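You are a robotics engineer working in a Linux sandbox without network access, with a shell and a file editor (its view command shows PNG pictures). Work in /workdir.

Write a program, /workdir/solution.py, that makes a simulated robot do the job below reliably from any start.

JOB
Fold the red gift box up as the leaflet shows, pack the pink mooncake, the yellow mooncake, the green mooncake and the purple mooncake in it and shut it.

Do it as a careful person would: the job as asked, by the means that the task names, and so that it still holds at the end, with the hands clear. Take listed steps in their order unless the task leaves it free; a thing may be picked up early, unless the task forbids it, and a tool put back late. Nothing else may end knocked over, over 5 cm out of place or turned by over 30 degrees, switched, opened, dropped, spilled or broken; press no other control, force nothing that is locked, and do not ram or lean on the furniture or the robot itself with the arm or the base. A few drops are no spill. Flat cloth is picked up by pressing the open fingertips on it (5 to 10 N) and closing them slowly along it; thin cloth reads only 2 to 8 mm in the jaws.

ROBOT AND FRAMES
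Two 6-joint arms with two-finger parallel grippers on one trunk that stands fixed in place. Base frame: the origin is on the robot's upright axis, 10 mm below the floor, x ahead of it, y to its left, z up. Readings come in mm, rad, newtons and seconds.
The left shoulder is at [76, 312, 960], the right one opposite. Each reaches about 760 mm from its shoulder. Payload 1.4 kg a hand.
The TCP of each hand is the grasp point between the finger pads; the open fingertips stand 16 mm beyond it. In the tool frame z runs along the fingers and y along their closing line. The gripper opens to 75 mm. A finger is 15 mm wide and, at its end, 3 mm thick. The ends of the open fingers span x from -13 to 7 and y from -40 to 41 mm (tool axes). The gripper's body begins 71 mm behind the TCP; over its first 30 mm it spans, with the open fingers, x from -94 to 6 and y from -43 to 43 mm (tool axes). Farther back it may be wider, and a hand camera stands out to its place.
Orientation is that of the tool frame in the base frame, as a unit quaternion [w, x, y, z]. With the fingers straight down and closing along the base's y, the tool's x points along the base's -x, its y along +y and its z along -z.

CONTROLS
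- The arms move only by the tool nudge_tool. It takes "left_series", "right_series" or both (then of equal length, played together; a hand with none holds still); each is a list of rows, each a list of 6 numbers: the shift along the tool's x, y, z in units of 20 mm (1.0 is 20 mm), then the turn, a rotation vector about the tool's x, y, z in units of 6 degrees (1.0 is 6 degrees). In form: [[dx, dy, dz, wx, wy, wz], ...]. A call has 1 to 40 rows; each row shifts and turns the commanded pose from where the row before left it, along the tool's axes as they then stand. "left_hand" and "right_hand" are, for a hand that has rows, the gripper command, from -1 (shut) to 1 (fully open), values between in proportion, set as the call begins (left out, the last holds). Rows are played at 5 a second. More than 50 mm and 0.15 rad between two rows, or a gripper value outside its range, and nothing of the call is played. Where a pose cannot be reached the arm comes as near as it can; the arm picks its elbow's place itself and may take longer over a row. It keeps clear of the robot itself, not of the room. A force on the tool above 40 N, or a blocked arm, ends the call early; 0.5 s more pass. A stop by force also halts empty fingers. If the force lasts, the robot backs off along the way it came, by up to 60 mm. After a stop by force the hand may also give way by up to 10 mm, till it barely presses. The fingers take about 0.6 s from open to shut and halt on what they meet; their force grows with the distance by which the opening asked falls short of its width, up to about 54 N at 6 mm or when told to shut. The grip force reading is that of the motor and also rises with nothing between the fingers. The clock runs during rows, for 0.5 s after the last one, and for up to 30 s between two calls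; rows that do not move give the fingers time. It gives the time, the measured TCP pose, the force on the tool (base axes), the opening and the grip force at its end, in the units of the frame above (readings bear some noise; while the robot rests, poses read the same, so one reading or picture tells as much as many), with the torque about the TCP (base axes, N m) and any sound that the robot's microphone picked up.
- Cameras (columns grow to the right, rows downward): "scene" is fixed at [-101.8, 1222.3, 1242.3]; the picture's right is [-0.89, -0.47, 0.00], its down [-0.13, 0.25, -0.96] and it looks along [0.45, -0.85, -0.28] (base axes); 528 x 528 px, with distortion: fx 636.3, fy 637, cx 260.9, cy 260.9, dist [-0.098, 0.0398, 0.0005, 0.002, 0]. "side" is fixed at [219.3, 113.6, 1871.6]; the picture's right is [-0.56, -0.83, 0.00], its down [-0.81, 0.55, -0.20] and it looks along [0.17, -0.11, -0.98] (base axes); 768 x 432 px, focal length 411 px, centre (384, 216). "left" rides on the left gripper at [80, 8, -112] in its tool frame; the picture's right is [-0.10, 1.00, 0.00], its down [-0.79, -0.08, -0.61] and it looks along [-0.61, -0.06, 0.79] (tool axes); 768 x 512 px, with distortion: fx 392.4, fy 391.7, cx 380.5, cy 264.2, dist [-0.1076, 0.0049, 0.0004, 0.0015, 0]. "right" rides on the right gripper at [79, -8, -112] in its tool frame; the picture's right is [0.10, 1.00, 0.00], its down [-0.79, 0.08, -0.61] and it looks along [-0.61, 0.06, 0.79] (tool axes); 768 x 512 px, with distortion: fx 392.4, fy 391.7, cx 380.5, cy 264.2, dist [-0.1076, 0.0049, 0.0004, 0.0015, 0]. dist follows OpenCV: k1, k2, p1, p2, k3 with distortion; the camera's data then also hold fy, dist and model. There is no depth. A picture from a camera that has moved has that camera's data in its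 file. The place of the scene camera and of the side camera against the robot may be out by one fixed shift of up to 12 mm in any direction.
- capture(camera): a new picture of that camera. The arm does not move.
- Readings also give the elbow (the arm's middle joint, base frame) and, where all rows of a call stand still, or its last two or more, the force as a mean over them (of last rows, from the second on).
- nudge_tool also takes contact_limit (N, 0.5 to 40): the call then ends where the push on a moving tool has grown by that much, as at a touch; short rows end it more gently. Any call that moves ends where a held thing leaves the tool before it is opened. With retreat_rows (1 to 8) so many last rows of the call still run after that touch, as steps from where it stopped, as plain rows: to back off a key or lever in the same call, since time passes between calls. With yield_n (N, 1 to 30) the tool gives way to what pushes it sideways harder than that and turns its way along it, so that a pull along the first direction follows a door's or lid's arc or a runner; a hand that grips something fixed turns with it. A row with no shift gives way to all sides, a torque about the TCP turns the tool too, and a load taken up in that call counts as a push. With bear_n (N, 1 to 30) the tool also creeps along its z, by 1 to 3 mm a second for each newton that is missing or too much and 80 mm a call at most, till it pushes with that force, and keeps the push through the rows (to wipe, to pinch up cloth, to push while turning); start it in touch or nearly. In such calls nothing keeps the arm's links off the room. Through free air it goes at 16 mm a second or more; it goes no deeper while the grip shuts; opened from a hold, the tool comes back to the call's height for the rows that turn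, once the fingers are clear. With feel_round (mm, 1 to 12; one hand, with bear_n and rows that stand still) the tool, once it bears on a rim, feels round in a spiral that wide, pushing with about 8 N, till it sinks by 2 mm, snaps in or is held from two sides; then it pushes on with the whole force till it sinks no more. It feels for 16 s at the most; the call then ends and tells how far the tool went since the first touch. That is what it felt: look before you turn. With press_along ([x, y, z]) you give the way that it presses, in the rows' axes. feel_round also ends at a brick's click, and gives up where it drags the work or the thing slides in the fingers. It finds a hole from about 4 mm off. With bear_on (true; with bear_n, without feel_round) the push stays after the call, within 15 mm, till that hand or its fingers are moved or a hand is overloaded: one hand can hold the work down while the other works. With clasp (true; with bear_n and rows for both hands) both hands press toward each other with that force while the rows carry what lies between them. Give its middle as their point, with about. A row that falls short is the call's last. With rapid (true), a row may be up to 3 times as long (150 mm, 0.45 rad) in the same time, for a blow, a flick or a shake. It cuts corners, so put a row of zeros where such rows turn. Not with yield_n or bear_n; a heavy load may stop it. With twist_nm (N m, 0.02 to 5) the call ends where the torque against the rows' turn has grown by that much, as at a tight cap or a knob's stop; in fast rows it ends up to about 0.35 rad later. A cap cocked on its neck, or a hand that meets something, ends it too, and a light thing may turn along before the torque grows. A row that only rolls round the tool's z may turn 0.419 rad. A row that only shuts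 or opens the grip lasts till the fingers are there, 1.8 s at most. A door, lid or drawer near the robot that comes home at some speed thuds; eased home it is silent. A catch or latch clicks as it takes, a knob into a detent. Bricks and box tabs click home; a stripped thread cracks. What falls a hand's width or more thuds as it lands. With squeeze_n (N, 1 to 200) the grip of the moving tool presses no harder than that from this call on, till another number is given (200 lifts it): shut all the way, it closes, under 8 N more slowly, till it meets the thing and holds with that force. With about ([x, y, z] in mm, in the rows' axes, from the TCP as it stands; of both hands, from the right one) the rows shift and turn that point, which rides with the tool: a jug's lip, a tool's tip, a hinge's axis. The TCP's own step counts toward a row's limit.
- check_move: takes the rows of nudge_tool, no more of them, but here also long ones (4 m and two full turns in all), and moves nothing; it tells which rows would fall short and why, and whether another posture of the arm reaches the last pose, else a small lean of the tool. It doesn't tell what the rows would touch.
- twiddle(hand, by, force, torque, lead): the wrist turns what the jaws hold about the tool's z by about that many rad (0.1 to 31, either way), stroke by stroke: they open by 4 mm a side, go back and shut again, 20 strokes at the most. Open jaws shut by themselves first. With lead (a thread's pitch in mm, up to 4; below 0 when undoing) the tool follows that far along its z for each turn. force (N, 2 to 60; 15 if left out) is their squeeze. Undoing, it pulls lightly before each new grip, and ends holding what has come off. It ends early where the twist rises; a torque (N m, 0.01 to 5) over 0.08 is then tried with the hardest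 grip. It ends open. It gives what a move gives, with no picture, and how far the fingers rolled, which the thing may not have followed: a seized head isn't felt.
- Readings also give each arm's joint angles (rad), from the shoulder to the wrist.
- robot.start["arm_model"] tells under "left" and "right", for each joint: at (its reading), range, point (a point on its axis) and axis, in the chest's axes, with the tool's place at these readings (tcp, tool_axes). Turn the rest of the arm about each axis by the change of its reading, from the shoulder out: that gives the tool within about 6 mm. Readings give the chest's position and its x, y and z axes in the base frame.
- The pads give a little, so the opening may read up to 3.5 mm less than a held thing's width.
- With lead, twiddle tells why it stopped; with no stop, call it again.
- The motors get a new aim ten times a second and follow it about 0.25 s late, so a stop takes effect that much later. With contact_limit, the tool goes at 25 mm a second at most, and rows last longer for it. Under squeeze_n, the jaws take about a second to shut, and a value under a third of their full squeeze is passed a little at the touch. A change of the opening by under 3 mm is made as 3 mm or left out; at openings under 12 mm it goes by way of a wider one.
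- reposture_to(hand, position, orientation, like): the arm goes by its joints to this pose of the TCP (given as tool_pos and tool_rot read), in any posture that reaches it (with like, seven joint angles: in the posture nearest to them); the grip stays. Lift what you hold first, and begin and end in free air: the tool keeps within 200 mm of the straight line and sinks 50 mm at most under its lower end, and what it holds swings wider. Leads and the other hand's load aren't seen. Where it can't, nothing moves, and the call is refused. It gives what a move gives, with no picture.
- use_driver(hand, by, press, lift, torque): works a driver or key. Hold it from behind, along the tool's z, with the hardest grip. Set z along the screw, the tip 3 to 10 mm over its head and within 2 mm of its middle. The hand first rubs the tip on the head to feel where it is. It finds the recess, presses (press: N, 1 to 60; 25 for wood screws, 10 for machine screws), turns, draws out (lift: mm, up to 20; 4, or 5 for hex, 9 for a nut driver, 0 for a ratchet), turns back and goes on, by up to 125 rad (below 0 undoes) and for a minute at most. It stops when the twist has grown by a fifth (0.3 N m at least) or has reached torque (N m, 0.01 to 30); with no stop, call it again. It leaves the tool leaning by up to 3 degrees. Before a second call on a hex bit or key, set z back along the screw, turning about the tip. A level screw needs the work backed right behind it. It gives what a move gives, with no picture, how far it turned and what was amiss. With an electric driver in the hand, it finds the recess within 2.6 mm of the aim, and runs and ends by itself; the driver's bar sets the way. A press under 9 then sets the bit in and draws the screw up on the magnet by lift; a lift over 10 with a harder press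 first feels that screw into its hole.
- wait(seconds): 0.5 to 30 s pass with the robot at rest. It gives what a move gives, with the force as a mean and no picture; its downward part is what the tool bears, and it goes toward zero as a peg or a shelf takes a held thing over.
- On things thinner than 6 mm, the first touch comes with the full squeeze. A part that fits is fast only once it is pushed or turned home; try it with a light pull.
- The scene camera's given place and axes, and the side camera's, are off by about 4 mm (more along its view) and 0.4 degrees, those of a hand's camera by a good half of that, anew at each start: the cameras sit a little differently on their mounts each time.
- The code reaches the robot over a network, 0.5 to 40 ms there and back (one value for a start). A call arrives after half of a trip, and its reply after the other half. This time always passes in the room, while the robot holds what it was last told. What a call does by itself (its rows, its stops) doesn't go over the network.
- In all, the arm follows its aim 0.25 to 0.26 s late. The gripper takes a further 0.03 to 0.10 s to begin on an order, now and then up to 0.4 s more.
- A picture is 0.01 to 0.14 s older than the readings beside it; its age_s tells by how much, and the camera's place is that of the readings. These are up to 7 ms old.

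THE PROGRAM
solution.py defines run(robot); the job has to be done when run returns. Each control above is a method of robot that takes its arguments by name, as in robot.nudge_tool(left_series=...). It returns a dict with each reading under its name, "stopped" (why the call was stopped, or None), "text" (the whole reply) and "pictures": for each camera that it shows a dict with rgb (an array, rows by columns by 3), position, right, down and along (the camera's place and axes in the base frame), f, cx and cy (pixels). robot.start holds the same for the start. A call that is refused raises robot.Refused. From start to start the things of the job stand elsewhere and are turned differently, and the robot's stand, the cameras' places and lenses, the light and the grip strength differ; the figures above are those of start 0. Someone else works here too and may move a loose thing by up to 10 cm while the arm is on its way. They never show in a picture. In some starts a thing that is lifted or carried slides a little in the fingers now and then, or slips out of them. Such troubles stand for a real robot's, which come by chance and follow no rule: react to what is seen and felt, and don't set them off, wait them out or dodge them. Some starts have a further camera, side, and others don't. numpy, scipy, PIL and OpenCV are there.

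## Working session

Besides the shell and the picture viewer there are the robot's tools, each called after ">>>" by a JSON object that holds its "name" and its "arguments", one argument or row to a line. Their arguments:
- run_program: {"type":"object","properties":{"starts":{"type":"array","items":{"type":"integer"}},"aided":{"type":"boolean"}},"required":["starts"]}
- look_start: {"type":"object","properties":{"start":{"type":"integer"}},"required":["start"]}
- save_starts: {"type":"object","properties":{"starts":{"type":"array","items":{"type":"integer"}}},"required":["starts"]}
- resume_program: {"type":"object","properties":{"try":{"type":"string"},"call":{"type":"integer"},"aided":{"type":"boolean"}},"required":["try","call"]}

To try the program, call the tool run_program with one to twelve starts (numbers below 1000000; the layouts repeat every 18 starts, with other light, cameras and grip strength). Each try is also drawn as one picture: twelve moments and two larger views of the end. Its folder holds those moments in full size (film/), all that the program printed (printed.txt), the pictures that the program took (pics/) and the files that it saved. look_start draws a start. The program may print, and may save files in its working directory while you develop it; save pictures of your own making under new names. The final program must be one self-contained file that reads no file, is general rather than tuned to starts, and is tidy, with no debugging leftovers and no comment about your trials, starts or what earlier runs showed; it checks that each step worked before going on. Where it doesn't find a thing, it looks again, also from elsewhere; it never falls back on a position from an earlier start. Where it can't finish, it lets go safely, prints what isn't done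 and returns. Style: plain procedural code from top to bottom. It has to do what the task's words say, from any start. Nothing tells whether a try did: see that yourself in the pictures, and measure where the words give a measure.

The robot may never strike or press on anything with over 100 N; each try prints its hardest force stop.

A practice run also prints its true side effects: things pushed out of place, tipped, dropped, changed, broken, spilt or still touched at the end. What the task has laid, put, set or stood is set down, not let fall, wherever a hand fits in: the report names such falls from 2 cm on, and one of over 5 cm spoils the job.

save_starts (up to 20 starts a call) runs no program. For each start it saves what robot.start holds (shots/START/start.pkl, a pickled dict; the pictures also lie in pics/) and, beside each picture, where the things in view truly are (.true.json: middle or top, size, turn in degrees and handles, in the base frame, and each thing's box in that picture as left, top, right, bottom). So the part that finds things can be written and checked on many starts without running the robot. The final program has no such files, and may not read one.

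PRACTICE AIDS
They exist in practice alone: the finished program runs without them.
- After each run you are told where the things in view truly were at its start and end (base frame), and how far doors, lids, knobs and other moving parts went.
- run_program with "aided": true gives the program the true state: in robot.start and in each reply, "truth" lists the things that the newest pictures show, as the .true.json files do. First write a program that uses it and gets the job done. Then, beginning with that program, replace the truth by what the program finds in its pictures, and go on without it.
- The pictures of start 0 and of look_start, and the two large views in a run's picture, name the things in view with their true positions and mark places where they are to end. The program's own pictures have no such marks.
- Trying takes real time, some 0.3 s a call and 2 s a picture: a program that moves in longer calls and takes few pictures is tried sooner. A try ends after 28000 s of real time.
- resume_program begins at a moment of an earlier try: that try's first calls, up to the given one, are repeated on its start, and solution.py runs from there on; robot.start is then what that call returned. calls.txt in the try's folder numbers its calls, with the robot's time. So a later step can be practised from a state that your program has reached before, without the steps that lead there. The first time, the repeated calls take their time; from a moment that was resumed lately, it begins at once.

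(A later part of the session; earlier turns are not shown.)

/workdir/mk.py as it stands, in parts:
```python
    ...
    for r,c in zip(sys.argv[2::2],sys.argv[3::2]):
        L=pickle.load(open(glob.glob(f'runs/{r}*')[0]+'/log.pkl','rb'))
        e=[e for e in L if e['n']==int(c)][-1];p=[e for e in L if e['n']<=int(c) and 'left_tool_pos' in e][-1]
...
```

>>> {"name": "run_program", "arguments": {
  "starts": [19,21,23,28,29,31,32,35],
  "aided": true
}}

```text
start 19: the program ran to its end; ended at 123 s after 85 calls; force stops 0; side effects: none; picture: runs/079_start19/film.png
truly, at the start (base frame, mm): red gift box middle [333.0, -282.0, 750.0], turned -99.0 degrees; pink mooncake middle [238.0, -540.0, 761.0], turned 10.0 degrees; red gift box inside top [337.0, -283.0, 752.0], turned -99.0 degrees; yellow mooncake middle [509.0, -553.0, 761.0], turned 121.0 degrees; green mooncake middle [643.0, -143.0, 761.0], turned 172.0 degrees; purple mooncake middle [448.0, -28.0, 761.0], turned -154.0 degrees; red gift box front wall middle [242.0, -268.0, 750.0], turned to 0.0 degrees (shut 90.0, open 0.0); red gift box right front ear middle [226.0, -380.0, 750.0], turned to -0.0 degrees (shut 90.0, open 0.0); red gift box right outer wall middle [316.0, -398.0, 750.0], turned to 0.0 degrees (shut 90.0, open 0.0); red gift box left front ear middle [260.0, -156.0, 750.0], turned to -0.0 degrees (shut 90.0, open 0.0); red gift box right wall top middle [311.0, -430.0, 750.0], turned to 0.0 degrees (shut 90.0, open 0.0); red gift box left outer wall middle [351.0, -166.0, 750.0], turned to 0.0 degrees (shut 90.0, open 0.0); red gift box back wall middle [425.0, -296.0, 750.0], turned to -0.0 degrees (shut 90.0, open 0.0); red gift box right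 inner wall middle [306.0, -462.0, 750.0], turned to 0.0 degrees (shut 90.0, open 0.0); red gift box right back ear middle [407.0, -408.0, 750.0], turned to 0.0 degrees (shut 90.0, open 0.0); red gift box left wall top middle [356.0, -134.0, 750.0], turned to 0.0 degrees (shut 90.0, open 0.0)
truly, at the end (base frame, mm): red gift box middle [333.0, -282.0, 751.0], turned -99.0 degrees; pink mooncake middle [238.0, -540.0, 761.0], turned 10.0 degrees; red gift box inside top [337.0, -283.0, 752.0], turned -99.0 degrees; yellow mooncake middle [509.0, -553.0, 761.0], turned 121.0 degrees; green mooncake middle [573.0, -287.0, 764.0], turned 163.0 degrees; purple mooncake middle [418.0, -524.0, 761.0], turned 148.0 degrees; red gift box right front ear middle [226.0, -380.0, 751.0], turned to 0.0 degrees (shut 90.0, open 0.0); red gift box right wall top middle [311.0, -430.0, 751.0], turned to 0.0 degrees (shut 90.0, open 0.0); red gift box right inner wall middle [306.0, -462.0, 751.0], turned to 0.0 degrees (shut 90.0, open 0.0); red gift box right outer wall middle [316.0, -398.0, 751.0], turned to -0.0 degrees (shut 90.0, open 0.0); red gift box front wall middle [242.0, -268.0, 751.0], turned to 0.0 degrees (shut 90.0, open 0.0); red gift box right back ear middle [407.0, -408.0, 751.0], turned to 0.0 degrees (shut 90.0, open 0.0); red gift box back wall middle [425.0, -296.0, 751.0], turned to -0.1 degrees (shut 90.0, open 0.0); red gift box left front ear middle [260.0, -156.0, 751.0], turned to 0.0 degrees (shut 90.0, open 0.0); red gift box right lid wing middle [503.0, -408.0, 751.0], turned to 0.0 degrees (shut 90.0, open 0.0); red gift box left outer wall middle [351.0, -166.0, 751.0], turned to -0.0 degrees (shut 90.0, open 0.0)
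truly, parts that move: red gift box front wall turns from 90 (shut) to 0 (open) degrees: 0 at the start, 0 to 0 on the way, 0 at the end; red gift box right front ear turns from 90 (shut) to 0 (open) degrees: -0 at the start, -0 to -0 on the way, 0 at the end; red gift box right outer wall turns from 90 (shut) to 0 (open) degrees: 0 at the start, 0 to 0 on the way, -0 at the end; red gift box left front ear turns from 90 (shut) to 0 (open) degrees: -0 at the start, -0 to -0 on the way, 0 at the end; red gift box right wall top turns from 90 (shut) to 0 (open) degrees: 0 at the start, 0 to 0 on the way, 0 at the end; red gift box left outer wall turns from 90 (shut) to 0 (open) degrees: 0 at the start, 0 to 0 on the way, -0 at the end; red gift box back wall turns from 90 (shut) to 0 (open) degrees: -0 at the start, -0.1 to -0 on the way, -0.1 at the end; red gift box right inner wall turns from 90 (shut) to 0 (open) degrees: 0 at the start, 0 to 0 on the way, 0 at the end

start 21: the program ran to its end; ended at 474 s after 271 calls; force stops 0; side effects: giftbox front is still touched; picture: runs/079_start21/film.png
truly, at the start (base frame, mm): red gift box middle [452.0, -100.0, 751.0], turned -93.0 degrees; pink mooncake middle [568.0, -367.0, 762.0], turned 124.0 degrees; red gift box inside top [456.0, -100.0, 753.0], turned -93.0 degrees; yellow mooncake middle [717.0, -295.0, 762.0], turned -98.0 degrees; green mooncake middle [622.0, 297.0, 762.0], turned -172.0 degrees; purple mooncake middle [649.0, 83.0, 762.0], turned 179.0 degrees; red gift box right front ear middle [355.0, -209.0, 751.0], turned to -0.0 degrees (shut 90.0, open 0.0); red gift box right outer wall middle [447.0, -217.0, 751.0], turned to 0.0 degrees (shut 90.0,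 open 0.0); red gift box right wall top middle [445.0, -249.0, 751.0], turned to 0.0 degrees (shut 90.0, open 0.0); red gift box front wall middle [359.0, -95.0, 751.0], turned to 0.0 degrees (shut 90.0, open 0.0); red gift box right inner wall middle [444.0, -281.0, 751.0], turned to 0.0 degrees (shut 90.0, open 0.0); red gift box right back ear middle [538.0, -217.0, 751.0], turned to 0.0 degrees (shut 90.0, open 0.0); red gift box left front ear middle [366.0, 18.0, 751.0], turned to -0.0 degrees (shut 90.0, open 0.0); red gift box back wall middle [545.0, -104.0, 751.0], turned to -0.0 degrees (shut 90.0, open 0.0); red gift box left outer wall middle [457.0, 18.0, 751.0], turned to 0.0 degrees (shut 90.0, open 0.0); red gift box left wall top middle [459.0, 50.0, 751.0], turned to 0.0 degrees (shut 90.0, open 0.0)
truly, at the end (base frame, mm): red gift box middle [391.0, -1.0, 753.0], turned -90.0 degrees; pink mooncake middle [568.0, -367.0, 762.0], turned 124.0 degrees; red gift box inside top [395.0, -1.0, 755.0], turned -90.0 degrees; yellow mooncake middle [717.0, -295.0, 762.0], turned -98.0 degrees; green mooncake middle [622.0, 297.0, 762.0], turned -172.0 degrees; purple mooncake middle [540.0, 347.0, 762.0], turned -174.0 degrees; red gift box right front ear middle [353.0, -87.0, 782.0], turned to 87.6 degrees (shut 90.0, open 0.0); red gift box front wall middle [324.0, -1.0, 780.0], turned to 86.2 degrees (shut 90.0, open 0.0); red gift box right outer wall middle [390.0, -111.0, 773.0], turned to 43.0 degrees (shut 90.0, open 0.0); red gift box right wall top middle [389.0, -134.0, 796.0], turned to 1.3 degrees (shut 90.0, open 0.0); red gift box right back ear middle [427.0, -90.0, 784.0], turned to 83.1 degrees (shut 90.0, open 0.0); red gift box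 right inner wall middle [388.0, -157.0, 818.0], turned to 1.3 degrees (shut 90.0, open 0.0); red gift box back wall middle [456.0, -1.0, 785.0], turned to 86.9 degrees (shut 90.0, open 0.0); red gift box left inner wall middle [391.0, 80.0, 784.0], turned to 99.0 degrees (shut 90.0, open 0.0); red gift box left wall top middle [390.0, 84.0, 812.0], turned to 80.2 degrees (shut 90.0, open 0.0); red gift box left outer wall middle [391.0, 87.0, 783.0], turned to 89.6 degrees (shut 90.0, open 0.0)
truly, parts that move: red gift box right front ear turns from 90 (shut) to 0 (open) degrees: -0 at the start, -0 to 155.9 on the way, 87.6 at the end; red gift box right outer wall turns from 90 (shut) to 0 (open) degrees: 0 at the start, 0 to 90.7 on the way, 43 at the end; red gift box right wall top turns from 90 (shut) to 0 (open) degrees: 0 at the start, 0 to 6.5 on the way, 1.3 at the end; red gift box front wall turns from 90 (shut) to 0 (open) degrees: 0 at the start, 0 to 127.3 on the way, 86.2 at the end; red gift box right inner wall turns from 90 (shut) to 0 (open) degrees: 0 at the start, 0 to 3.8 on the way, 1.3 at the end; red gift box right back ear turns from 90 (shut) to 0 (open) degrees: 0 at the start, -46 to 137.6 on the way, 83.1 at the end; red gift box left front ear turns from 90 (shut) to 0 (open) degrees: -0 at the start, -0 to 152.6 on the way, 89.5 at the end; red gift box back wall turns from 90 (shut) to 0 (open) degrees: -0 at the start, -0.1 to 153.3 on the way, 86.9 at the end

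start 23: the program ran to its end; ended at 947 s after 552 calls; force stops 0; side effects: none; picture: runs/079_start23/film.png
truly, at the start (base frame, mm): red gift box middle [434.0, -126.0, 737.0], turned 14.0 degrees; pink mooncake middle [453.0, -355.0, 747.0], turned -56.0 degrees; red gift box inside top [433.0, -122.0, 738.0], turned 14.0 degrees; yellow mooncake middle [325.0, -306.0, 747.0], turned -94.0 degrees; green mooncake middle [618.0, 198.0, 747.0], turned -134.0 degrees; purple mooncake middle [615.0, 21.0, 747.0], turned -7.0 degrees; red gift box left front ear middle [346.0, -242.0, 737.0], turned to -0.0 degrees (shut 90.0, open 0.0); red gift box left wall top middle [289.0, -162.0, 737.0], turned to 0.0 degrees (shut 90.0, open 0.0); red gift box left inner wall middle [258.0, -170.0, 737.0], turned to 0.0 degrees (shut 90.0, open 0.0); red gift box left outer wall middle [320.0, -154.0, 737.0], turned to 0.0 degrees (shut 90.0, open 0.0); red gift box front wall middle [456.0, -216.0, 737.0], turned to 0.0 degrees (shut 90.0, open 0.0); red gift box left back ear middle [302.0, -64.0, 737.0], turned to 0.0 degrees (shut 90.0, open 0.0); red gift box back wall middle [412.0, -36.0, 737.0], turned to -0.0 degrees (shut 90.0, open 0.0); red gift box tuck flap middle [369.0, 138.0, 737.0], turned to -0.0 degrees (shut 90.0, open 0.0); red gift box right front ear middle [566.0, -188.0, 737.0], turned to -0.0 degrees (shut 90.0, open 0.0); red gift box left lid wing middle [294.0, 31.0, 737.0], turned to 0.0 degrees (shut 90.0, open 0.0)
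truly, at the end (base frame, mm): red gift box middle [386.0, -10.0, 737.0], turned -97.0 degrees; red gift box right wall top middle [377.0, -95.0, 795.0], turned to 80.4 degrees (shut 90.0, open 0.0); red gift box left wall top middle [396.0, 74.0, 795.0], turned to 80.2 degrees (shut 90.0, open 0.0); red gift box right outer wall middle [376.0, -98.0, 766.0], turned to 89.6 degrees (shut 90.0, open 0.0); red gift box right inner wall middle [377.0, -91.0, 767.0], turned to 98.8 degrees (shut 90.0, open 0.0); red gift box left outer wall middle [397.0, 77.0, 766.0], turned to 89.6 degrees (shut 90.0, open 0.0); red gift box left inner wall middle [396.0, 70.0, 767.0], turned to 99.0 degrees (shut 90.0, open 0.0); red gift box lid middle [387.0, -11.0, 792.0], turned to 91.0 degrees (shut 90.0, open 0.0); red gift box back wall middle [449.0, -18.0, 766.0], turned to 91.1 degrees (shut 90.0, open 0.0); red gift box front wall middle [323.0, -3.0, 765.0], turned to 89.3 degrees (shut 90.0, open 0.0); box leaflet middle [751.0, -149.0, 868.0], turned -99.0 degrees
truly, parts that move: red gift box left front ear turns from 90 (shut) to 0 (open) degrees: -0 at the start, -0 to 154 on the way, 89.6 at the end; red gift box left wall top turns from 90 (shut) to 0 (open) degrees: 0 at the start, 0 to 96.9 on the way, 80.2 at the end; red gift box left inner wall turns from 90 (shut) to 0 (open) degrees: 0 at the start, 0 to 109.5 on the way, 99 at the end; red gift box left outer wall turns from 90 (shut) to 0 (open) degrees: 0 at the start, 0 to 91.1 on the way, 89.6 at the end; red gift box front wall turns from 90 (shut) to 0 (open) degrees: 0 at the start, 0 to 127.6 on the way, 89.3 at the end; red gift box left back ear turns from 90 (shut) to 0 (open) degrees: 0 at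 the start, -44.3 to 139.7 on the way, 89.6 at the end; red gift box back wall turns from 90 (shut) to 0 (open) degrees: -0 at the start, -0.1 to 152.9 on the way, 91.1 at the end; red gift box tuck flap turns from 90 (shut) to 0 (open) degrees: -0 at the start, -0.9 to 134.6 on the way, 88.6 at the end

start 28: the program ran to its end; ended at 930 s after 529 calls; force stops 0; side effects: none; picture: runs/079_start28/film.png
truly, at the start (base frame, mm): red gift box middle [369.0, -25.0, 749.0], turned -121.0 degrees; pink mooncake middle [447.0, -441.0, 760.0], turned 140.0 degrees; red gift box inside top [372.0, -27.0, 751.0], turned -121.0 degrees; yellow mooncake middle [213.0, -436.0, 760.0], turned -173.0 degrees; green mooncake middle [454.0, 228.0, 760.0], turned -88.0 degrees; purple mooncake middle [603.0, 117.0, 760.0], turned -36.0 degrees; red gift box right inner wall middle [275.0, -180.0, 749.0], turned to 0.0 degrees (shut 90.0, open 0.0); red gift box right wall top middle [291.0, -153.0, 749.0], turned to 0.0 degrees (shut 90.0, open 0.0); red gift box right outer wall middle [308.0, -125.0, 749.0], turned to 0.0 degrees (shut 90.0, open 0.0); red gift box front wall middle [290.0, 23.0, 749.0], turned to 0.0 degrees (shut 90.0, open 0.0); red gift box right back ear middle [388.0, -170.0, 749.0], turned to 0.0 degrees (shut 90.0, open 0.0); red gift box right front ear middle [231.0, -74.0, 749.0], turned to -0.0 degrees (shut 90.0, open 0.0); red gift box left front ear middle [349.0, 120.0, 749.0], turned to -0.0 degrees (shut 90.0, open 0.0); red gift box left outer wall middle [430.0, 75.0, 749.0], turned to 0.0 degrees (shut 90.0, open 0.0); red gift box back wall middle [448.0, -73.0, 749.0], turned to -0.0 degrees (shut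 90.0, open 0.0); red gift box right lid wing middle [477.0, -206.0, 749.0], turned to 0.0 degrees (shut 90.0, open 0.0)
truly, at the end (base frame, mm): red gift box middle [342.0, 8.0, 749.0], turned -83.0 degrees; pink mooncake middle [378.0, -21.0, 763.0], turned -172.0 degrees; yellow mooncake middle [325.0, -29.0, 763.0], turned -169.0 degrees; green mooncake middle [370.0, 43.0, 763.0], turned -84.0 degrees; purple mooncake middle [314.0, 40.0, 763.0], turned 5.0 degrees; red gift box left lid wing middle [374.0, 104.0, 870.0], turned to 47.2 degrees (shut 90.0, open 0.0); red gift box right lid wing middle [389.0, -61.0, 870.0], turned to 98.1 degrees (shut 90.0, open 0.0); red gift box right wall top middle [353.0, -77.0, 808.0], turned to 80.6 degrees (shut 90.0, open 0.0); red gift box left wall top middle [332.0, 93.0, 807.0], turned to 94.0 degrees (shut 90.0, open 0.0); red gift box right outer wall middle [353.0, -80.0, 779.0], turned to 89.6 degrees (shut 90.0, open 0.0); red gift box right inner wall middle [352.0, -73.0, 780.0], turned to 98.6 degrees (shut 90.0, open 0.0); red gift box right front ear middle [318.0, -81.0, 777.0], turned to 89.6 degrees (shut 90.0, open 0.0); red gift box left outer wall middle [331.0, 96.0, 779.0], turned to 89.5 degrees (shut 90.0, open 0.0); red gift box left inner wall middle [332.0, 89.0, 778.0], turned to 85.2 degrees (shut 90.0, open 0.0); red gift box tuck flap middle [374.0, 12.0, 942.0], turned to 61.7 degrees (shut 90.0, open 0.0); red gift box left front ear middle [296.0, 88.0, 777.0], turned to 89.6 degrees (shut 90.0, open 0.0)
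truly, parts that move: red gift box right inner wall turns from 90 (shut) to 0 (open) degrees: 0 at the start, 0 to 109.9 on the way, 98.6 at the end; red gift box right wall top turns from 90 (shut) to 0 (open) degrees: 0 at the start, 0 to 98 on the way, 80.6 at the end; red gift box right outer wall turns from 90 (shut) to 0 (open) degrees: 0 at the start, 0 to 90.5 on the way, 89.6 at the end; red gift box front wall turns from 90 (shut) to 0 (open) degrees: 0 at the start, 0 to 126.9 on the way, 89.7 at the end; red gift box right back ear turns from 90 (shut) to 0 (open) degrees: 0 at the start, -53 to 139.5 on the way, 89.6 at the end; red gift box right front ear turns from 90 (shut) to 0 (open) degrees: -0 at the start, -0 to 152.5 on the way, 89.6 at the end; red gift box left front ear turns from 90 (shut) to 0 (open) degrees: -0 at the start, -0 to 152.6 on the way, 89.6 at the end; red gift box left outer wall turns from 90 (shut) to 0 (open) degrees: 0 at the start, -0.1 to 91 on the way, 89.5 at the end

start 29: the program ran to its end; ended at 705 s after 405 calls; force stops 0; side effects: none; picture: runs/079_start29/film.png
truly, at the start (base frame, mm): red gift box middle [423.0, 29.0, 737.0], turned 49.0 degrees; pink mooncake middle [402.0, -220.0, 747.0], turned -53.0 degrees; red gift box inside top [420.0, 31.0, 738.0], turned 49.0 degrees; yellow mooncake middle [518.0, -167.0, 747.0], turned -28.0 degrees; green mooncake middle [264.0, 449.0, 747.0], turned 153.0 degrees; purple mooncake middle [392.0, 368.0, 747.0], turned -93.0 degrees; red gift box right lid wing middle [347.0, 225.0, 737.0], turned to 0.0 degrees (shut 90.0, open 0.0); red gift box lid middle [284.0, 150.0, 737.0], turned to 0.0 degrees (shut 90.0, open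 0.0); red gift box right back ear middle [428.0, 174.0, 737.0], turned to 0.0 degrees (shut 90.0, open 0.0); red gift box tuck flap middle [218.0, 207.0, 737.0], turned to -0.0 degrees (shut 90.0, open 0.0); red gift box back wall middle [353.0, 90.0, 737.0], turned to -0.0 degrees (shut 90.0, open 0.0); red gift box left lid wing middle [218.0, 76.0, 737.0], turned to 0.0 degrees (shut 90.0, open 0.0); red gift box right outer wall middle [500.0, 117.0, 737.0], turned to 0.0 degrees (shut 90.0, open 0.0); red gift box right wall top middle [521.0, 142.0, 737.0], turned to 0.0 degrees (shut 90.0, open 0.0); red gift box right inner wall middle [542.0, 166.0, 737.0], turned to 0.0 degrees (shut 90.0, open 0.0); red gift box left back ear middle [279.0, 3.0, 737.0], turned to 0.0 degrees (shut 90.0, open 0.0)
truly, at the end (base frame, mm): red gift box middle [401.0, 9.0, 737.0], turned -89.0 degrees; pink mooncake middle [431.0, -19.0, 750.0], turned -88.0 degrees; red gift box inside top [405.0, 9.0, 738.0], turned -89.0 degrees; yellow mooncake middle [375.0, -21.0, 750.0], turned 0.0 degrees; green mooncake middle [264.0, 449.0, 747.0], turned 153.0 degrees; purple mooncake middle [392.0, 368.0, 747.0], turned -93.0 degrees; red gift box right lid wing middle [478.0, -88.0, 858.0], turned to 16.4 degrees (shut 90.0, open 0.0); red gift box right wall top middle [402.0, -76.0, 795.0], turned to 80.8 degrees (shut 90.0, open 0.0); red gift box right outer wall middle [402.0, -80.0, 766.0], turned to 89.6 degrees (shut 90.0, open 0.0); red gift box right inner wall middle [402.0, -73.0, 767.0], turned to 98.4 degrees (shut 90.0, open 0.0); red gift box tuck flap middle [506.0, 10.0, 939.0], turned to -0.0 degrees (shut 90.0, open 0.0); red gift box lid middle [482.0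, 10.0, 855.0], turned to -14.6 degrees (shut 90.0, open 0.0); red gift box back wall middle [465.0, 10.0, 766.0], turned to 89.2 degrees (shut 90.0, open 0.0); red gift box front wall middle [336.0, 8.0, 765.0], turned to 89.1 degrees (shut 90.0, open 0.0); red gift box left front ear middle [364.0, 93.0, 765.0], turned to 89.6 degrees (shut 90.0, open 0.0); red gift box left wall top middle [400.0, 94.0, 795.0], turned to 79.9 degrees (shut 90.0, open 0.0)
truly, parts that move: red gift box right lid wing turns from 90 (shut) to 0 (open) degrees: 0 at the start, 0 to 38.7 on the way, 16.4 at the end; red gift box lid turns from 90 (shut) to 0 (open) degrees: 0 at the start, -33.5 to 5.7 on the way, -14.6 at the end; red gift box right back ear turns from 90 (shut) to 0 (open) degrees: 0 at the start, -48.1 to 139.3 on the way, 89.6 at the end; red gift box tuck flap turns from 90 (shut) to 0 (open) degrees: -0 at the start, -0.1 to 0.1 on the way, -0 at the end; red gift box back wall turns from 90 (shut) to 0 (open) degrees: -0 at the start, -0 to 154 on the way, 89.2 at the end; red gift box left lid wing turns from 90 (shut) to 0 (open) degrees: 0 at the start, 0 to 0.3 on the way, 0.3 at the end; red gift box right outer wall turns from 90 (shut) to 0 (open) degrees: 0 at the start, 0 to 90.5 on the way, 89.6 at the end; red gift box right wall top turns from 90 (shut) to 0 (open) degrees: 0 at the start, 0 to 98.7 on the way, 80.8 at the end

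start 31: the program ran to its end; ended at 551 s after 312 calls; force stops 1, the hardest at 42 N; side effects: giftbox front is still touched; giftbox right side is still touched; giftbox right inner is still touched; giftbox right roll is still touched; picture: runs/079_start31/film.png
truly, at the start (base frame, mm): red gift box middle [436.0, -150.0, 741.0], turned -105.0 degrees; pink mooncake middle [391.0, -436.0, 752.0], turned -80.0 degrees; red gift box inside top [440.0, -151.0, 743.0], turned -105.0 degrees; yellow mooncake middle [538.0, -384.0, 752.0], turned -133.0 degrees; green mooncake middle [672.0, 8.0, 752.0], turned 6.0 degrees; purple mooncake middle [402.0, 122.0, 752.0], turned 22.0 degrees; red gift box right front ear middle [318.0, -236.0, 741.0], turned to -0.0 degrees (shut 90.0, open 0.0); red gift box right wall top middle [397.0, -295.0, 741.0], turned to 0.0 degrees (shut 90.0, open 0.0); red gift box right outer wall middle [406.0, -264.0, 741.0], turned to 0.0 degrees (shut 90.0, open 0.0); red gift box right inner wall middle [389.0, -325.0, 741.0], turned to 0.0 degrees (shut 90.0, open 0.0); red gift box front wall middle [347.0, -126.0, 741.0], turned to 0.0 degrees (shut 90.0, open 0.0); red gift box right back ear middle [495.0, -283.0, 741.0], turned to 0.0 degrees (shut 90.0, open 0.0); red gift box back wall middle [526.0, -174.0, 741.0], turned to -0.0 degrees (shut 90.0, open 0.0); red gift box left front ear middle [377.0, -17.0, 741.0], turned to -0.0 degrees (shut 90.0, open 0.0); red gift box left outer wall middle [467.0, -37.0, 741.0], turned to 0.0 degrees (shut 90.0, open 0.0); red gift box right lid wing middle [591.0, -293.0, 741.0], turned to 0.0 degrees (shut 90.0, open 0.0)
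truly, at the end (base frame, mm): red gift box middle [390.0, 0.0, 742.0], turned -90.0 degrees; pink mooncake middle [391.0, -436.0, 752.0], turned -80.0 degrees; red gift box inside top [394.0, 0.0, 743.0], turned -90.0 degrees; yellow mooncake middle [538.0, -384.0, 752.0], turned -133.0 degrees; green mooncake middle [675.0, 253.0, 752.0], turned 8.0 degrees; purple mooncake middle [548.0, 253.0, 752.0], turned 86.0 degrees; red gift box right outer wall middle [390.0, -88.0, 771.0], turned to 89.9 degrees (shut 90.0, open 0.0); red gift box right inner wall middle [390.0, -81.0, 773.0], turned to 109.5 degrees (shut 90.0, open 0.0); red gift box right back ear middle [426.0, -85.0, 771.0], turned to 89.6 degrees (shut 90.0, open 0.0); red gift box right wall top middle [389.0, -85.0, 801.0], turned to 69.3 degrees (shut 90.0, open 0.0); red gift box right front ear middle [353.0, -85.0, 770.0], turned to 89.6 degrees (shut 90.0, open 0.0); red gift box front wall middle [325.0, 1.0, 770.0], turned to 87.3 degrees (shut 90.0, open 0.0); red gift box left inner wall middle [390.0, 82.0, 772.0], turned to 98.6 degrees (shut 90.0, open 0.0); red gift box left wall top middle [390.0, 86.0, 800.0], turned to 80.6 degrees (shut 90.0, open 0.0); red gift box left outer wall middle [391.0, 89.0, 771.0], turned to 89.6 degrees (shut 90.0, open 0.0); red gift box back wall middle [455.0, 0.0, 771.0], turned to 87.8 degrees (shut 90.0, open 0.0)
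truly, parts that move: red gift box right front ear turns from 90 (shut) to 0 (open) degrees: -0 at the start, -0 to 154.8 on the way, 89.6 at the end; red gift box right wall top turns from 90 (shut) to 0 (open) degrees: 0 at the start, 0 to 98.8 on the way, 69.3 at the end; red gift box right outer wall turns from 90 (shut) to 0 (open) degrees: 0 at the start, 0 to 90.5 on the way, 89.9 at the end; red gift box right inner wall turns from 90 (shut) to 0 (open) degrees: 0 at the start, 0 to 110.1 on the way, 109.5 at the end; red gift box front wall turns from 90 (shut) to 0 (open) degrees: 0 at the start, 0 to 127.4 on the way, 87.3 at the end; red gift box right back ear turns from 90 (shut) to 0 (open) degrees: 0 at the start, -48.6 to 137.8 on the way, 89.6 at the end; red gift box back wall turns from 90 (shut) to 0 (open) degrees: -0 at the start, -0.1 to 154.1 on the way, 87.8 at the end; red gift box left front ear turns from 90 (shut) to 0 (open) degrees: -0 at the start, -0 to 152.1 on the way, 89.5 at the end

start 32: the program ran to its end; ended at 874 s after 490 calls; force stops 0; side effects: none; picture: runs/079_start32/film.png
truly, at the start (base frame, mm): red gift box middle [362.0, -106.0, 735.0], turned -130.0 degrees; pink mooncake middle [478.0, -470.0, 746.0], turned 40.0 degrees; red gift box inside top [365.0, -109.0, 737.0], turned -130.0 degrees; yellow mooncake middle [574.0, -379.0, 746.0], turned -66.0 degrees; green mooncake middle [573.0, 190.0, 746.0], turned 16.0 degrees; purple mooncake middle [694.0, 225.0, 746.0], turned 127.0 degrees; red gift box right outer wall middle [287.0, -197.0, 735.0], turned to 0.0 degrees (shut 90.0, open 0.0); red gift box right wall top middle [266.0, -222.0, 735.0], turned to 0.0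 degrees (shut 90.0, open 0.0); red gift box right inner wall middle [246.0, -246.0, 735.0], turned to 0.0 degrees (shut 90.0, open 0.0); red gift box right front ear middle [219.0, -135.0, 735.0], turned to -0.0 degrees (shut 90.0, open 0.0); red gift box right back ear middle [360.0, -252.0, 735.0], turned to 0.0 degrees (shut 90.0, open 0.0); red gift box front wall middle [290.0, -47.0, 735.0], turned to 0.0 degrees (shut 90.0, open 0.0); red gift box back wall middle [434.0, -166.0, 735.0], turned to -0.0 degrees (shut 90.0, open 0.0); red gift box right lid wing middle [442.0, -301.0, 735.0], turned to 0.0 degrees (shut 90.0, open 0.0); red gift box lid middle [504.0, -224.0, 735.0], turned to -0.0 degrees (shut 90.0, open 0.0); red gift box left outer wall middle [437.0, -16.0, 735.0], turned to 0.0 degrees (shut 90.0, open 0.0)
truly, at the end (base frame, mm): red gift box middle [410.0, -87.0, 735.0], turned -78.0 degrees; purple mooncake middle [379.0, 44.0, 746.0], turned 92.0 degrees; red gift box right wall top middle [427.0, -170.0, 794.0], turned to 79.9 degrees (shut 90.0, open 0.0); red gift box right outer wall middle [428.0, -173.0, 765.0], turned to 89.6 degrees (shut 90.0, open 0.0); red gift box right inner wall middle [426.0, -166.0, 766.0], turned to 99.3 degrees (shut 90.0, open 0.0); red gift box right lid wing middle [424.0, -159.0, 770.0], turned to 98.2 degrees (shut 90.0, open 0.0); red gift box front wall middle [346.0, -100.0, 764.0], turned to 89.1 degrees (shut 90.0, open 0.0); red gift box tuck flap middle [349.0, -99.0, 763.0], turned to 88.7 degrees (shut 90.0, open 0.0); red gift box lid middle [410.0, -87.0, 791.0], turned to 90.8 degrees (shut 90.0, open 0.0)
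truly, parts that move: red gift box right outer wall turns from 90 (shut) to 0 (open) degrees: 0 at the start, 0 to 90.9 on the way, 89.6 at the end; red gift box right wall top turns from 90 (shut) to 0 (open) degrees: 0 at the start, 0 to 98.4 on the way, 79.9 at the end; red gift box right inner wall turns from 90 (shut) to 0 (open) degrees: 0 at the start, 0 to 109.7 on the way, 99.3 at the end; red gift box right front ear turns from 90 (shut) to 0 (open) degrees: -0 at the start, -0 to 154.4 on the way, 89.6 at the end; red gift box right back ear turns from 90 (shut) to 0 (open) degrees: 0 at the start, -53.8 to 139.4 on the way, 89.6 at the end; red gift box front wall turns from 90 (shut) to 0 (open) degrees: 0 at the start, 0 to 126.8 on the way, 89.1 at the end; red gift box back wall turns from 90 (shut) to 0 (open) degrees: -0 at the start, -0 to 155.7 on the way, 91.3 at the end; red gift box right lid wing turns from 90 (shut) to 0 (open) degrees: 0 at the start, 0 to 172 on the way, 98.2 at the end

start 35: the program ran to its end; ended at 932 s after 538 calls; force stops 0; side effects: none; picture: runs/079_start35/film.png
truly, at the start (base frame, mm): red gift box middle [437.0, -249.0, 751.0], turned 15.0 degrees; pink mooncake middle [225.0, -467.0, 762.0], turned -168.0 degrees; red gift box inside top [436.0, -245.0, 753.0], turned 15.0 degrees; yellow mooncake middle [454.0, -611.0, 762.0], turned -156.0 degrees; green mooncake middle [553.0, -28.0, 762.0], turned 101.0 degrees; purple mooncake middle [574.0, 69.0, 762.0], turned 143.0 degrees; red gift box left inner wall middle [261.0, -295.0, 751.0], turned to 0.0 degrees (shut 90.0, open 0.0); red gift box left wall top middle [292.0, -287.0, 751.0], turned to 0.0 degrees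 (shut 90.0, open 0.0); red gift box left outer wall middle [324.0, -279.0, 751.0], turned to 0.0 degrees (shut 90.0, open 0.0); red gift box left back ear middle [304.0, -189.0, 751.0], turned to 0.0 degrees (shut 90.0, open 0.0); red gift box left front ear middle [351.0, -367.0, 751.0], turned to -0.0 degrees (shut 90.0, open 0.0); red gift box back wall middle [414.0, -159.0, 751.0], turned to -0.0 degrees (shut 90.0, open 0.0); red gift box left lid wing middle [295.0, -94.0, 751.0], turned to 0.0 degrees (shut 90.0, open 0.0); red gift box front wall middle [461.0, -339.0, 751.0], turned to 0.0 degrees (shut 90.0, open 0.0); red gift box lid middle [391.0, -71.0, 751.0], turned to 0.0 degrees (shut 90.0, open 0.0); red gift box right outer wall middle [551.0, -220.0, 751.0], turned to 0.0 degrees (shut 90.0, open 0.0)
truly, at the end (base frame, mm): red gift box middle [373.0, -16.0, 751.0], turned -72.0 degrees; pink mooncake middle [418.0, -34.0, 765.0], turned -72.0 degrees; yellow mooncake middle [374.0, -54.0, 765.0], turned -72.0 degrees; green mooncake middle [399.0, 25.0, 765.0], turned 108.0 degrees; purple mooncake middle [355.0, 6.0, 765.0], turned 108.0 degrees; red gift box right lid wing middle [414.0, -81.0, 859.0], turned to 96.6 degrees (shut 90.0, open 0.0); red gift box left lid wing middle [367.0, 61.0, 859.0], turned to 96.6 degrees (shut 90.0, open 0.0); red gift box right wall top middle [399.0, -97.0, 810.0], turned to 81.3 degrees (shut 90.0, open 0.0); red gift box right outer wall middle [400.0, -100.0, 780.0], turned to 89.6 degrees (shut 90.0, open 0.0); red gift box left wall top middle [346.0, 65.0, 810.0], turned to 81.3 degrees (shut 90.0, open 0.0); red gift box right inner wall middle [398.0, -93.0, 782.0], turned to 97.9 degrees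 (shut 90.0, open 0.0); red gift box tuck flap middle [362.0, -20.0, 921.0], turned to 72.7 degrees (shut 90.0, open 0.0); red gift box left outer wall middle [345.0, 68.0, 780.0], turned to 89.6 degrees (shut 90.0, open 0.0); red gift box left inner wall middle [347.0, 61.0, 782.0], turned to 97.9 degrees (shut 90.0, open 0.0); red gift box lid middle [409.0, -4.0, 866.0], turned to 23.2 degrees (shut 90.0, open 0.0); red gift box front wall middle [312.0, -36.0, 780.0], turned to 89.9 degrees (shut 90.0, open 0.0)
truly, parts that move: red gift box left inner wall turns from 90 (shut) to 0 (open) degrees: 0 at the start, 0 to 109.6 on the way, 97.9 at the end; red gift box left wall top turns from 90 (shut) to 0 (open) degrees: 0 at the start, 0 to 97.6 on the way, 81.3 at the end; red gift box left outer wall turns from 90 (shut) to 0 (open) degrees: 0 at the start, -0.1 to 90.8 on the way, 89.6 at the end; red gift box left back ear turns from 90 (shut) to 0 (open) degrees: 0 at the start, -54.8 to 139.5 on the way, 89.6 at the end; red gift box left front ear turns from 90 (shut) to 0 (open) degrees: -0 at the start, -0 to 150.8 on the way, 89.6 at the end; red gift box back wall turns from 90 (shut) to 0 (open) degrees: -0 at the start, -0.1 to 156 on the way, 90.3 at the end; red gift box left lid wing turns from 90 (shut) to 0 (open) degrees: 0 at the start, 0 to 172 on the way, 96.6 at the end; red gift box front wall turns from 90 (shut) to 0 (open) degrees: 0 at the start, 0 to 128 on the way, 89.9 at the end
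```

```bash
cd /workdir; cat > sm.py <<'E'
# sm.py [run]: one paragraph a start
import sys,glob,re,os
r=sys.argv[1] if len(sys.argv)>1 else sorted(os.listdir('runs'))[-1][:3]
for d in sorted(glob.glob(f'runs/{r}*')):
    o=[];w=0
    for l in open(d+'/out.txt'):
        t=l.split()
        if 'LOOK' in l:
            k=re.findall(r'[A-Z]+=\S+',l)
            if k: o.append(t[0]+':'+','.join(x for x in k if not re.match(r'[LR](WT=81|IW=98|[BF]E=(90|-\d+))',x)).replace('=',''))
        elif 'STEP' in l: o.append('|'+t[0])
        elif 'spot' in l:
            v=re.findall(r'-?\d+\.\d*',l)
            o.append(t[1][:2]+('?' if not v else '!' if max(abs(float(v[0])),abs(float(v[1])))>12 else ''))
        elif re.search('UNFIN|REFUS|MISHAP',l): o.append('**'+l.strip()[:90])
        elif 'SOUND' in l: o.append(l.strip()[8:-2].replace('heard: ','')[:60])
        elif 'END' in l: o.append(t[1])
    print(d[5:],' '.join(x for x in o if not x.endswith(':')))
E
python3 sm.py
```

```text
079_start19 |0 |42 pu gr **UNFINISHED the green mooncake was not found t=0
079_start21 |0 |50 pu |73 91:RLW14+0 106:BW48-1 |106 124:FW71+1,BW43-0 |124 142:BW90-0 |142 165:LFE86-4,LBE75+10 177:LFE86+8,LBE75+10 191:LFE86+8,LBE75+9,RFE88-6,RBE74+7 |191 204:BW77-1,LFE86+8,LBE74+9,ROW47+2,RFE88-6,RBE91-10 224:BW77-1,LOW46+1,LFE86+8,LBE91-7,RFE88-6,RBE77+7 |224 232:BW87-0,LFE86+8,RFE88-6 254:LOW90-2,LWT79-0,LIW100-2,RFE88-6 click, click 271:LOW90-2,LWT80-21,LIW99+0,RFE88-6 **UNFINISHED the left wall's tabs did not click into their slots t=0
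079_start23 |0 |54 ye pu gr |140 158:RLW16+1 173:BW48-0 |173 191:FW71+1,BW42-1 |191 209:BW90-1 |209 232:LFE86-5,LBE69+11 258:RFE87-5,RBE77+3 |258 271:BW78-1,ROW46+1,RFE88-9 291:BW77-0,LOW47+1,LBE93-22,RFE87-8,RBE77+8 |291 299:BW87+0,LWT10-10,LBE84-11,RFE87-8 click, click 316:LOW90+0,LWT80+1,LIW99-1,RFE87-8 331:L-15-2,LWT80-10,RFE87-9 click, click 348:LWT80-10,ROW90-1,RWT80+0,RIW99-1 |348 356:LWT80-12,RWT80-8 pi 372:LWT80-13,RWT80-8 ye 388:LWT80-15,RWT80-8 gr 404:LWT80-16,RWT80-8 pu 420:LWT80-16,RWT80-8 |420 429:LWT80-17,RWT80-8 440:L-2-0,LWT80-19,LLW55+1,RWT80-8 449:L-3+0,LWT80-20,LLW98-2,RWT80-8 461:LWT80-18,RWT80-8 472:L-1+2,LWT80-18,RWT80-8,RLW55+1 483:L-4+1,TF48+2,LWT80-19,RWT80-8 492:L-3+1,LWT80-19,RWT80-9,RLW98+4 |495 500:LWT80-23,RWT80-9 526:L21+1,TF72+16,LWT80-23,RWT80-9 552:L91-2,TF89+1,LWT80-22,RWT80-10 **UNFINISHED the lid is not shut t=0
079_start28 |0 |54 gr pu |95 113:RLW17+0 128:BW46+0 |128 146:FW71+1,BW42+1 |146 164:BW91+0 |164 187:LFE86-5,LBE73+8 199:LBE73+11 213:LBE73+11,RFE86-3,RBE78+4 |213 226:BW77-1,LBE73+10,ROW46+1,RFE86-8 246:BW77-1,LOW47+0,LBE93-11,RFE86-8,RBE78+11 |246 254:BW88+0,RFE86-8 click, click 274:LOW90-1,LWT80+2,LIW99-1,RFE86-8 289:L-16+1,RFE86-7 click, click 315:ROW90+2,RWT80+0,RIW99-1 |315 323:LWT80-8,RWT80-11 pi 339:LWT80-9,RWT80-11 ye ye 365:LWT80-9,RWT80-12 gr 381:LWT80-10,RWT80-12 pu 397:LWT80-10,RWT80-12 |397 406:LWT80-10,RWT80-12 417:L-1+1,LWT80-10,LLW56-3,RWT80-11 426:L2+0,LWT80-10,LLW60+25,RWT80-11 438:LWT80-9,LLW60+23,RWT80-11 449:L2+1,LWT80-10,LLW60+21,RWT80-12,RLW55-0 460:L-2-0,TF49+3,LWT80-10,LLW60+19,RWT80-12 469:L1+1,LWT80-9,LLW60+18,RLW99+1 |472 477:LWT80-10,LLW60+18,RLW98+6 503:L-0+2,TF57+37,LWT94-24,LIW85+14,LLW52+28 529:L2+1,TF62+48,LWT94-24,LIW85+14,LLW47+33 **UNFINISHED the lid is not shut t=0
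079_start29 |0 |54 pi! pi! pi ye |146 165:RLW14+0 180:BW47+0 |180 198:FW71+1,BW41-1 |198 216:BW90+0 |216 239:LFE86-4,LBE75+7 251:LBE75+12 265:LFE86+7,LBE75+13,RFE88-6,RBE78+7 |265 278:BW77-1,LFE86+6,LBE75+11,ROW47+2,RFE88-10 298:BW77-1,LOW47+1,LFE86+6,RFE88-10,RBE78+9 |298 306:BW88-0,RFE88-10 click, click 325:LOW90-1,LWT80+1,LIW99-1,RFE88-10 340:L-16+1,LWT80-10,RFE88-10 click, click 359:LWT80-9,ROW90-1 |359 367:LWT80-9 pi 383:LWT80-9 ye 399:LWT80-9 gr left hand out of reach, approached as far as the arm can: ro **UNFINISHED a hand could not get to where it was sent t=704
079_start31 |0 |46 pu gr |87 105:RLW16+0 120:BW48-0 |120 138:FW71+1,BW42+0 |138 156:BW89+1 |156 179:LFE85-4,LBE72+9 191:LBE72+6 205:LBE72+7,RFE87-5,RBE77+5 |205 218:BW78-0,LBE72+7,ROW47+2,RBE91-9 238:BW77-1,LOW46+1,LBE91-11,RBE77+7 |238 246:BW88-0 click, click 272:LOW90-2,LIW99-1 287:L-15-0 **UNFINISHED stopped in row 2 (right hand): the force on the tool passed its limit at 42 N ( t=551
079_start32 |0 |52 ye gr pu |93 111:RLW14+1 126:BW46-0 |126 144:FW71+1,BW42-0 |144 162:BW90+0 |162 185:LFE86-5,LBE73+8 197:LBE73+9 211:LBE73+9,RFE87-6,RBE78+5 |211 224:BW76-1,LBE73+8,ROW47+1,RFE87-10,RBE92-9 244:BW76-1,LOW47+0,LBE93-12,RFE87-10,RBE78+8 |244 252:BW88-0,RFE87-10 click, click 271:LOW90-0,LWT79-8,LIW100-1,RFE87-10 286:L-14+2,LWT79-11,RFE87-9 click, click 310:LWT80-12,ROW90+3,RWT80+1,RIW99-1 |310 318:LWT80-11,RWT80-8 pi 334:LWT80-11,RWT80-9 ye 350:LWT80-10,RWT80-10 gr 366:LWT80-10,RWT80-10 pu pu 385:LWT80-9,RWT80-10 |385 394:LWT80-10,RWT80-10 405:L-2+2,LWT80-10,LLW56+3,RWT80-9 414:L-4+6,LWT80-10,LLW98+2,RWT80-9 426:LWT80-10,LLW98+7,RWT80-10 437:L-1+1,LWT80-11,LLW98+9,RWT80-10,RLW55+1 448:L-4-1,TF48+1,LWT80-11,LLW98+8,RWT80-10 457:L-3-2,LWT80-11,LLW98+7,RWT80-10,RLW98+5 |460 465:LWT80-12,RWT80-9 489:L91-2,TF89+1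,LWT80-12,RWT80-9 t=874
079_start35 |0 |44 gr pu |112 130:RLW18+1 145:BW49-0 |145 163:FW71+1,BW42+0 |163 181:BW91-0 |181 204:LFE84-3,LBE75+7 216:LFE84+6,LBE75+6 230:RFE87-5,RBE78+3 |230 243:BW77-0,ROW47+1,RFE87-7,RBE92-10 263:BW77-0,LOW46+1,LBE92-12,RFE87-7,RBE78+8 |263 271:BW87+1,RFE87-8 click, click 288:LOW90-2,RFE87-8 303:L-14-0,RFE87-8 click, click 326:ROW90-3 |326 pi pi ye gr pu |408 428:L-1+0,LLW55+2 437:L-2+0,LLW98+3 460:L-1+1,RLW55+2 471:L-4-0,TF48+2 480:L-3-1,RLW98+0 |483 514:L24-1,TF60-1 538:L23-1,TF73-1 **UNFINISHED the lid is not shut t=0
```

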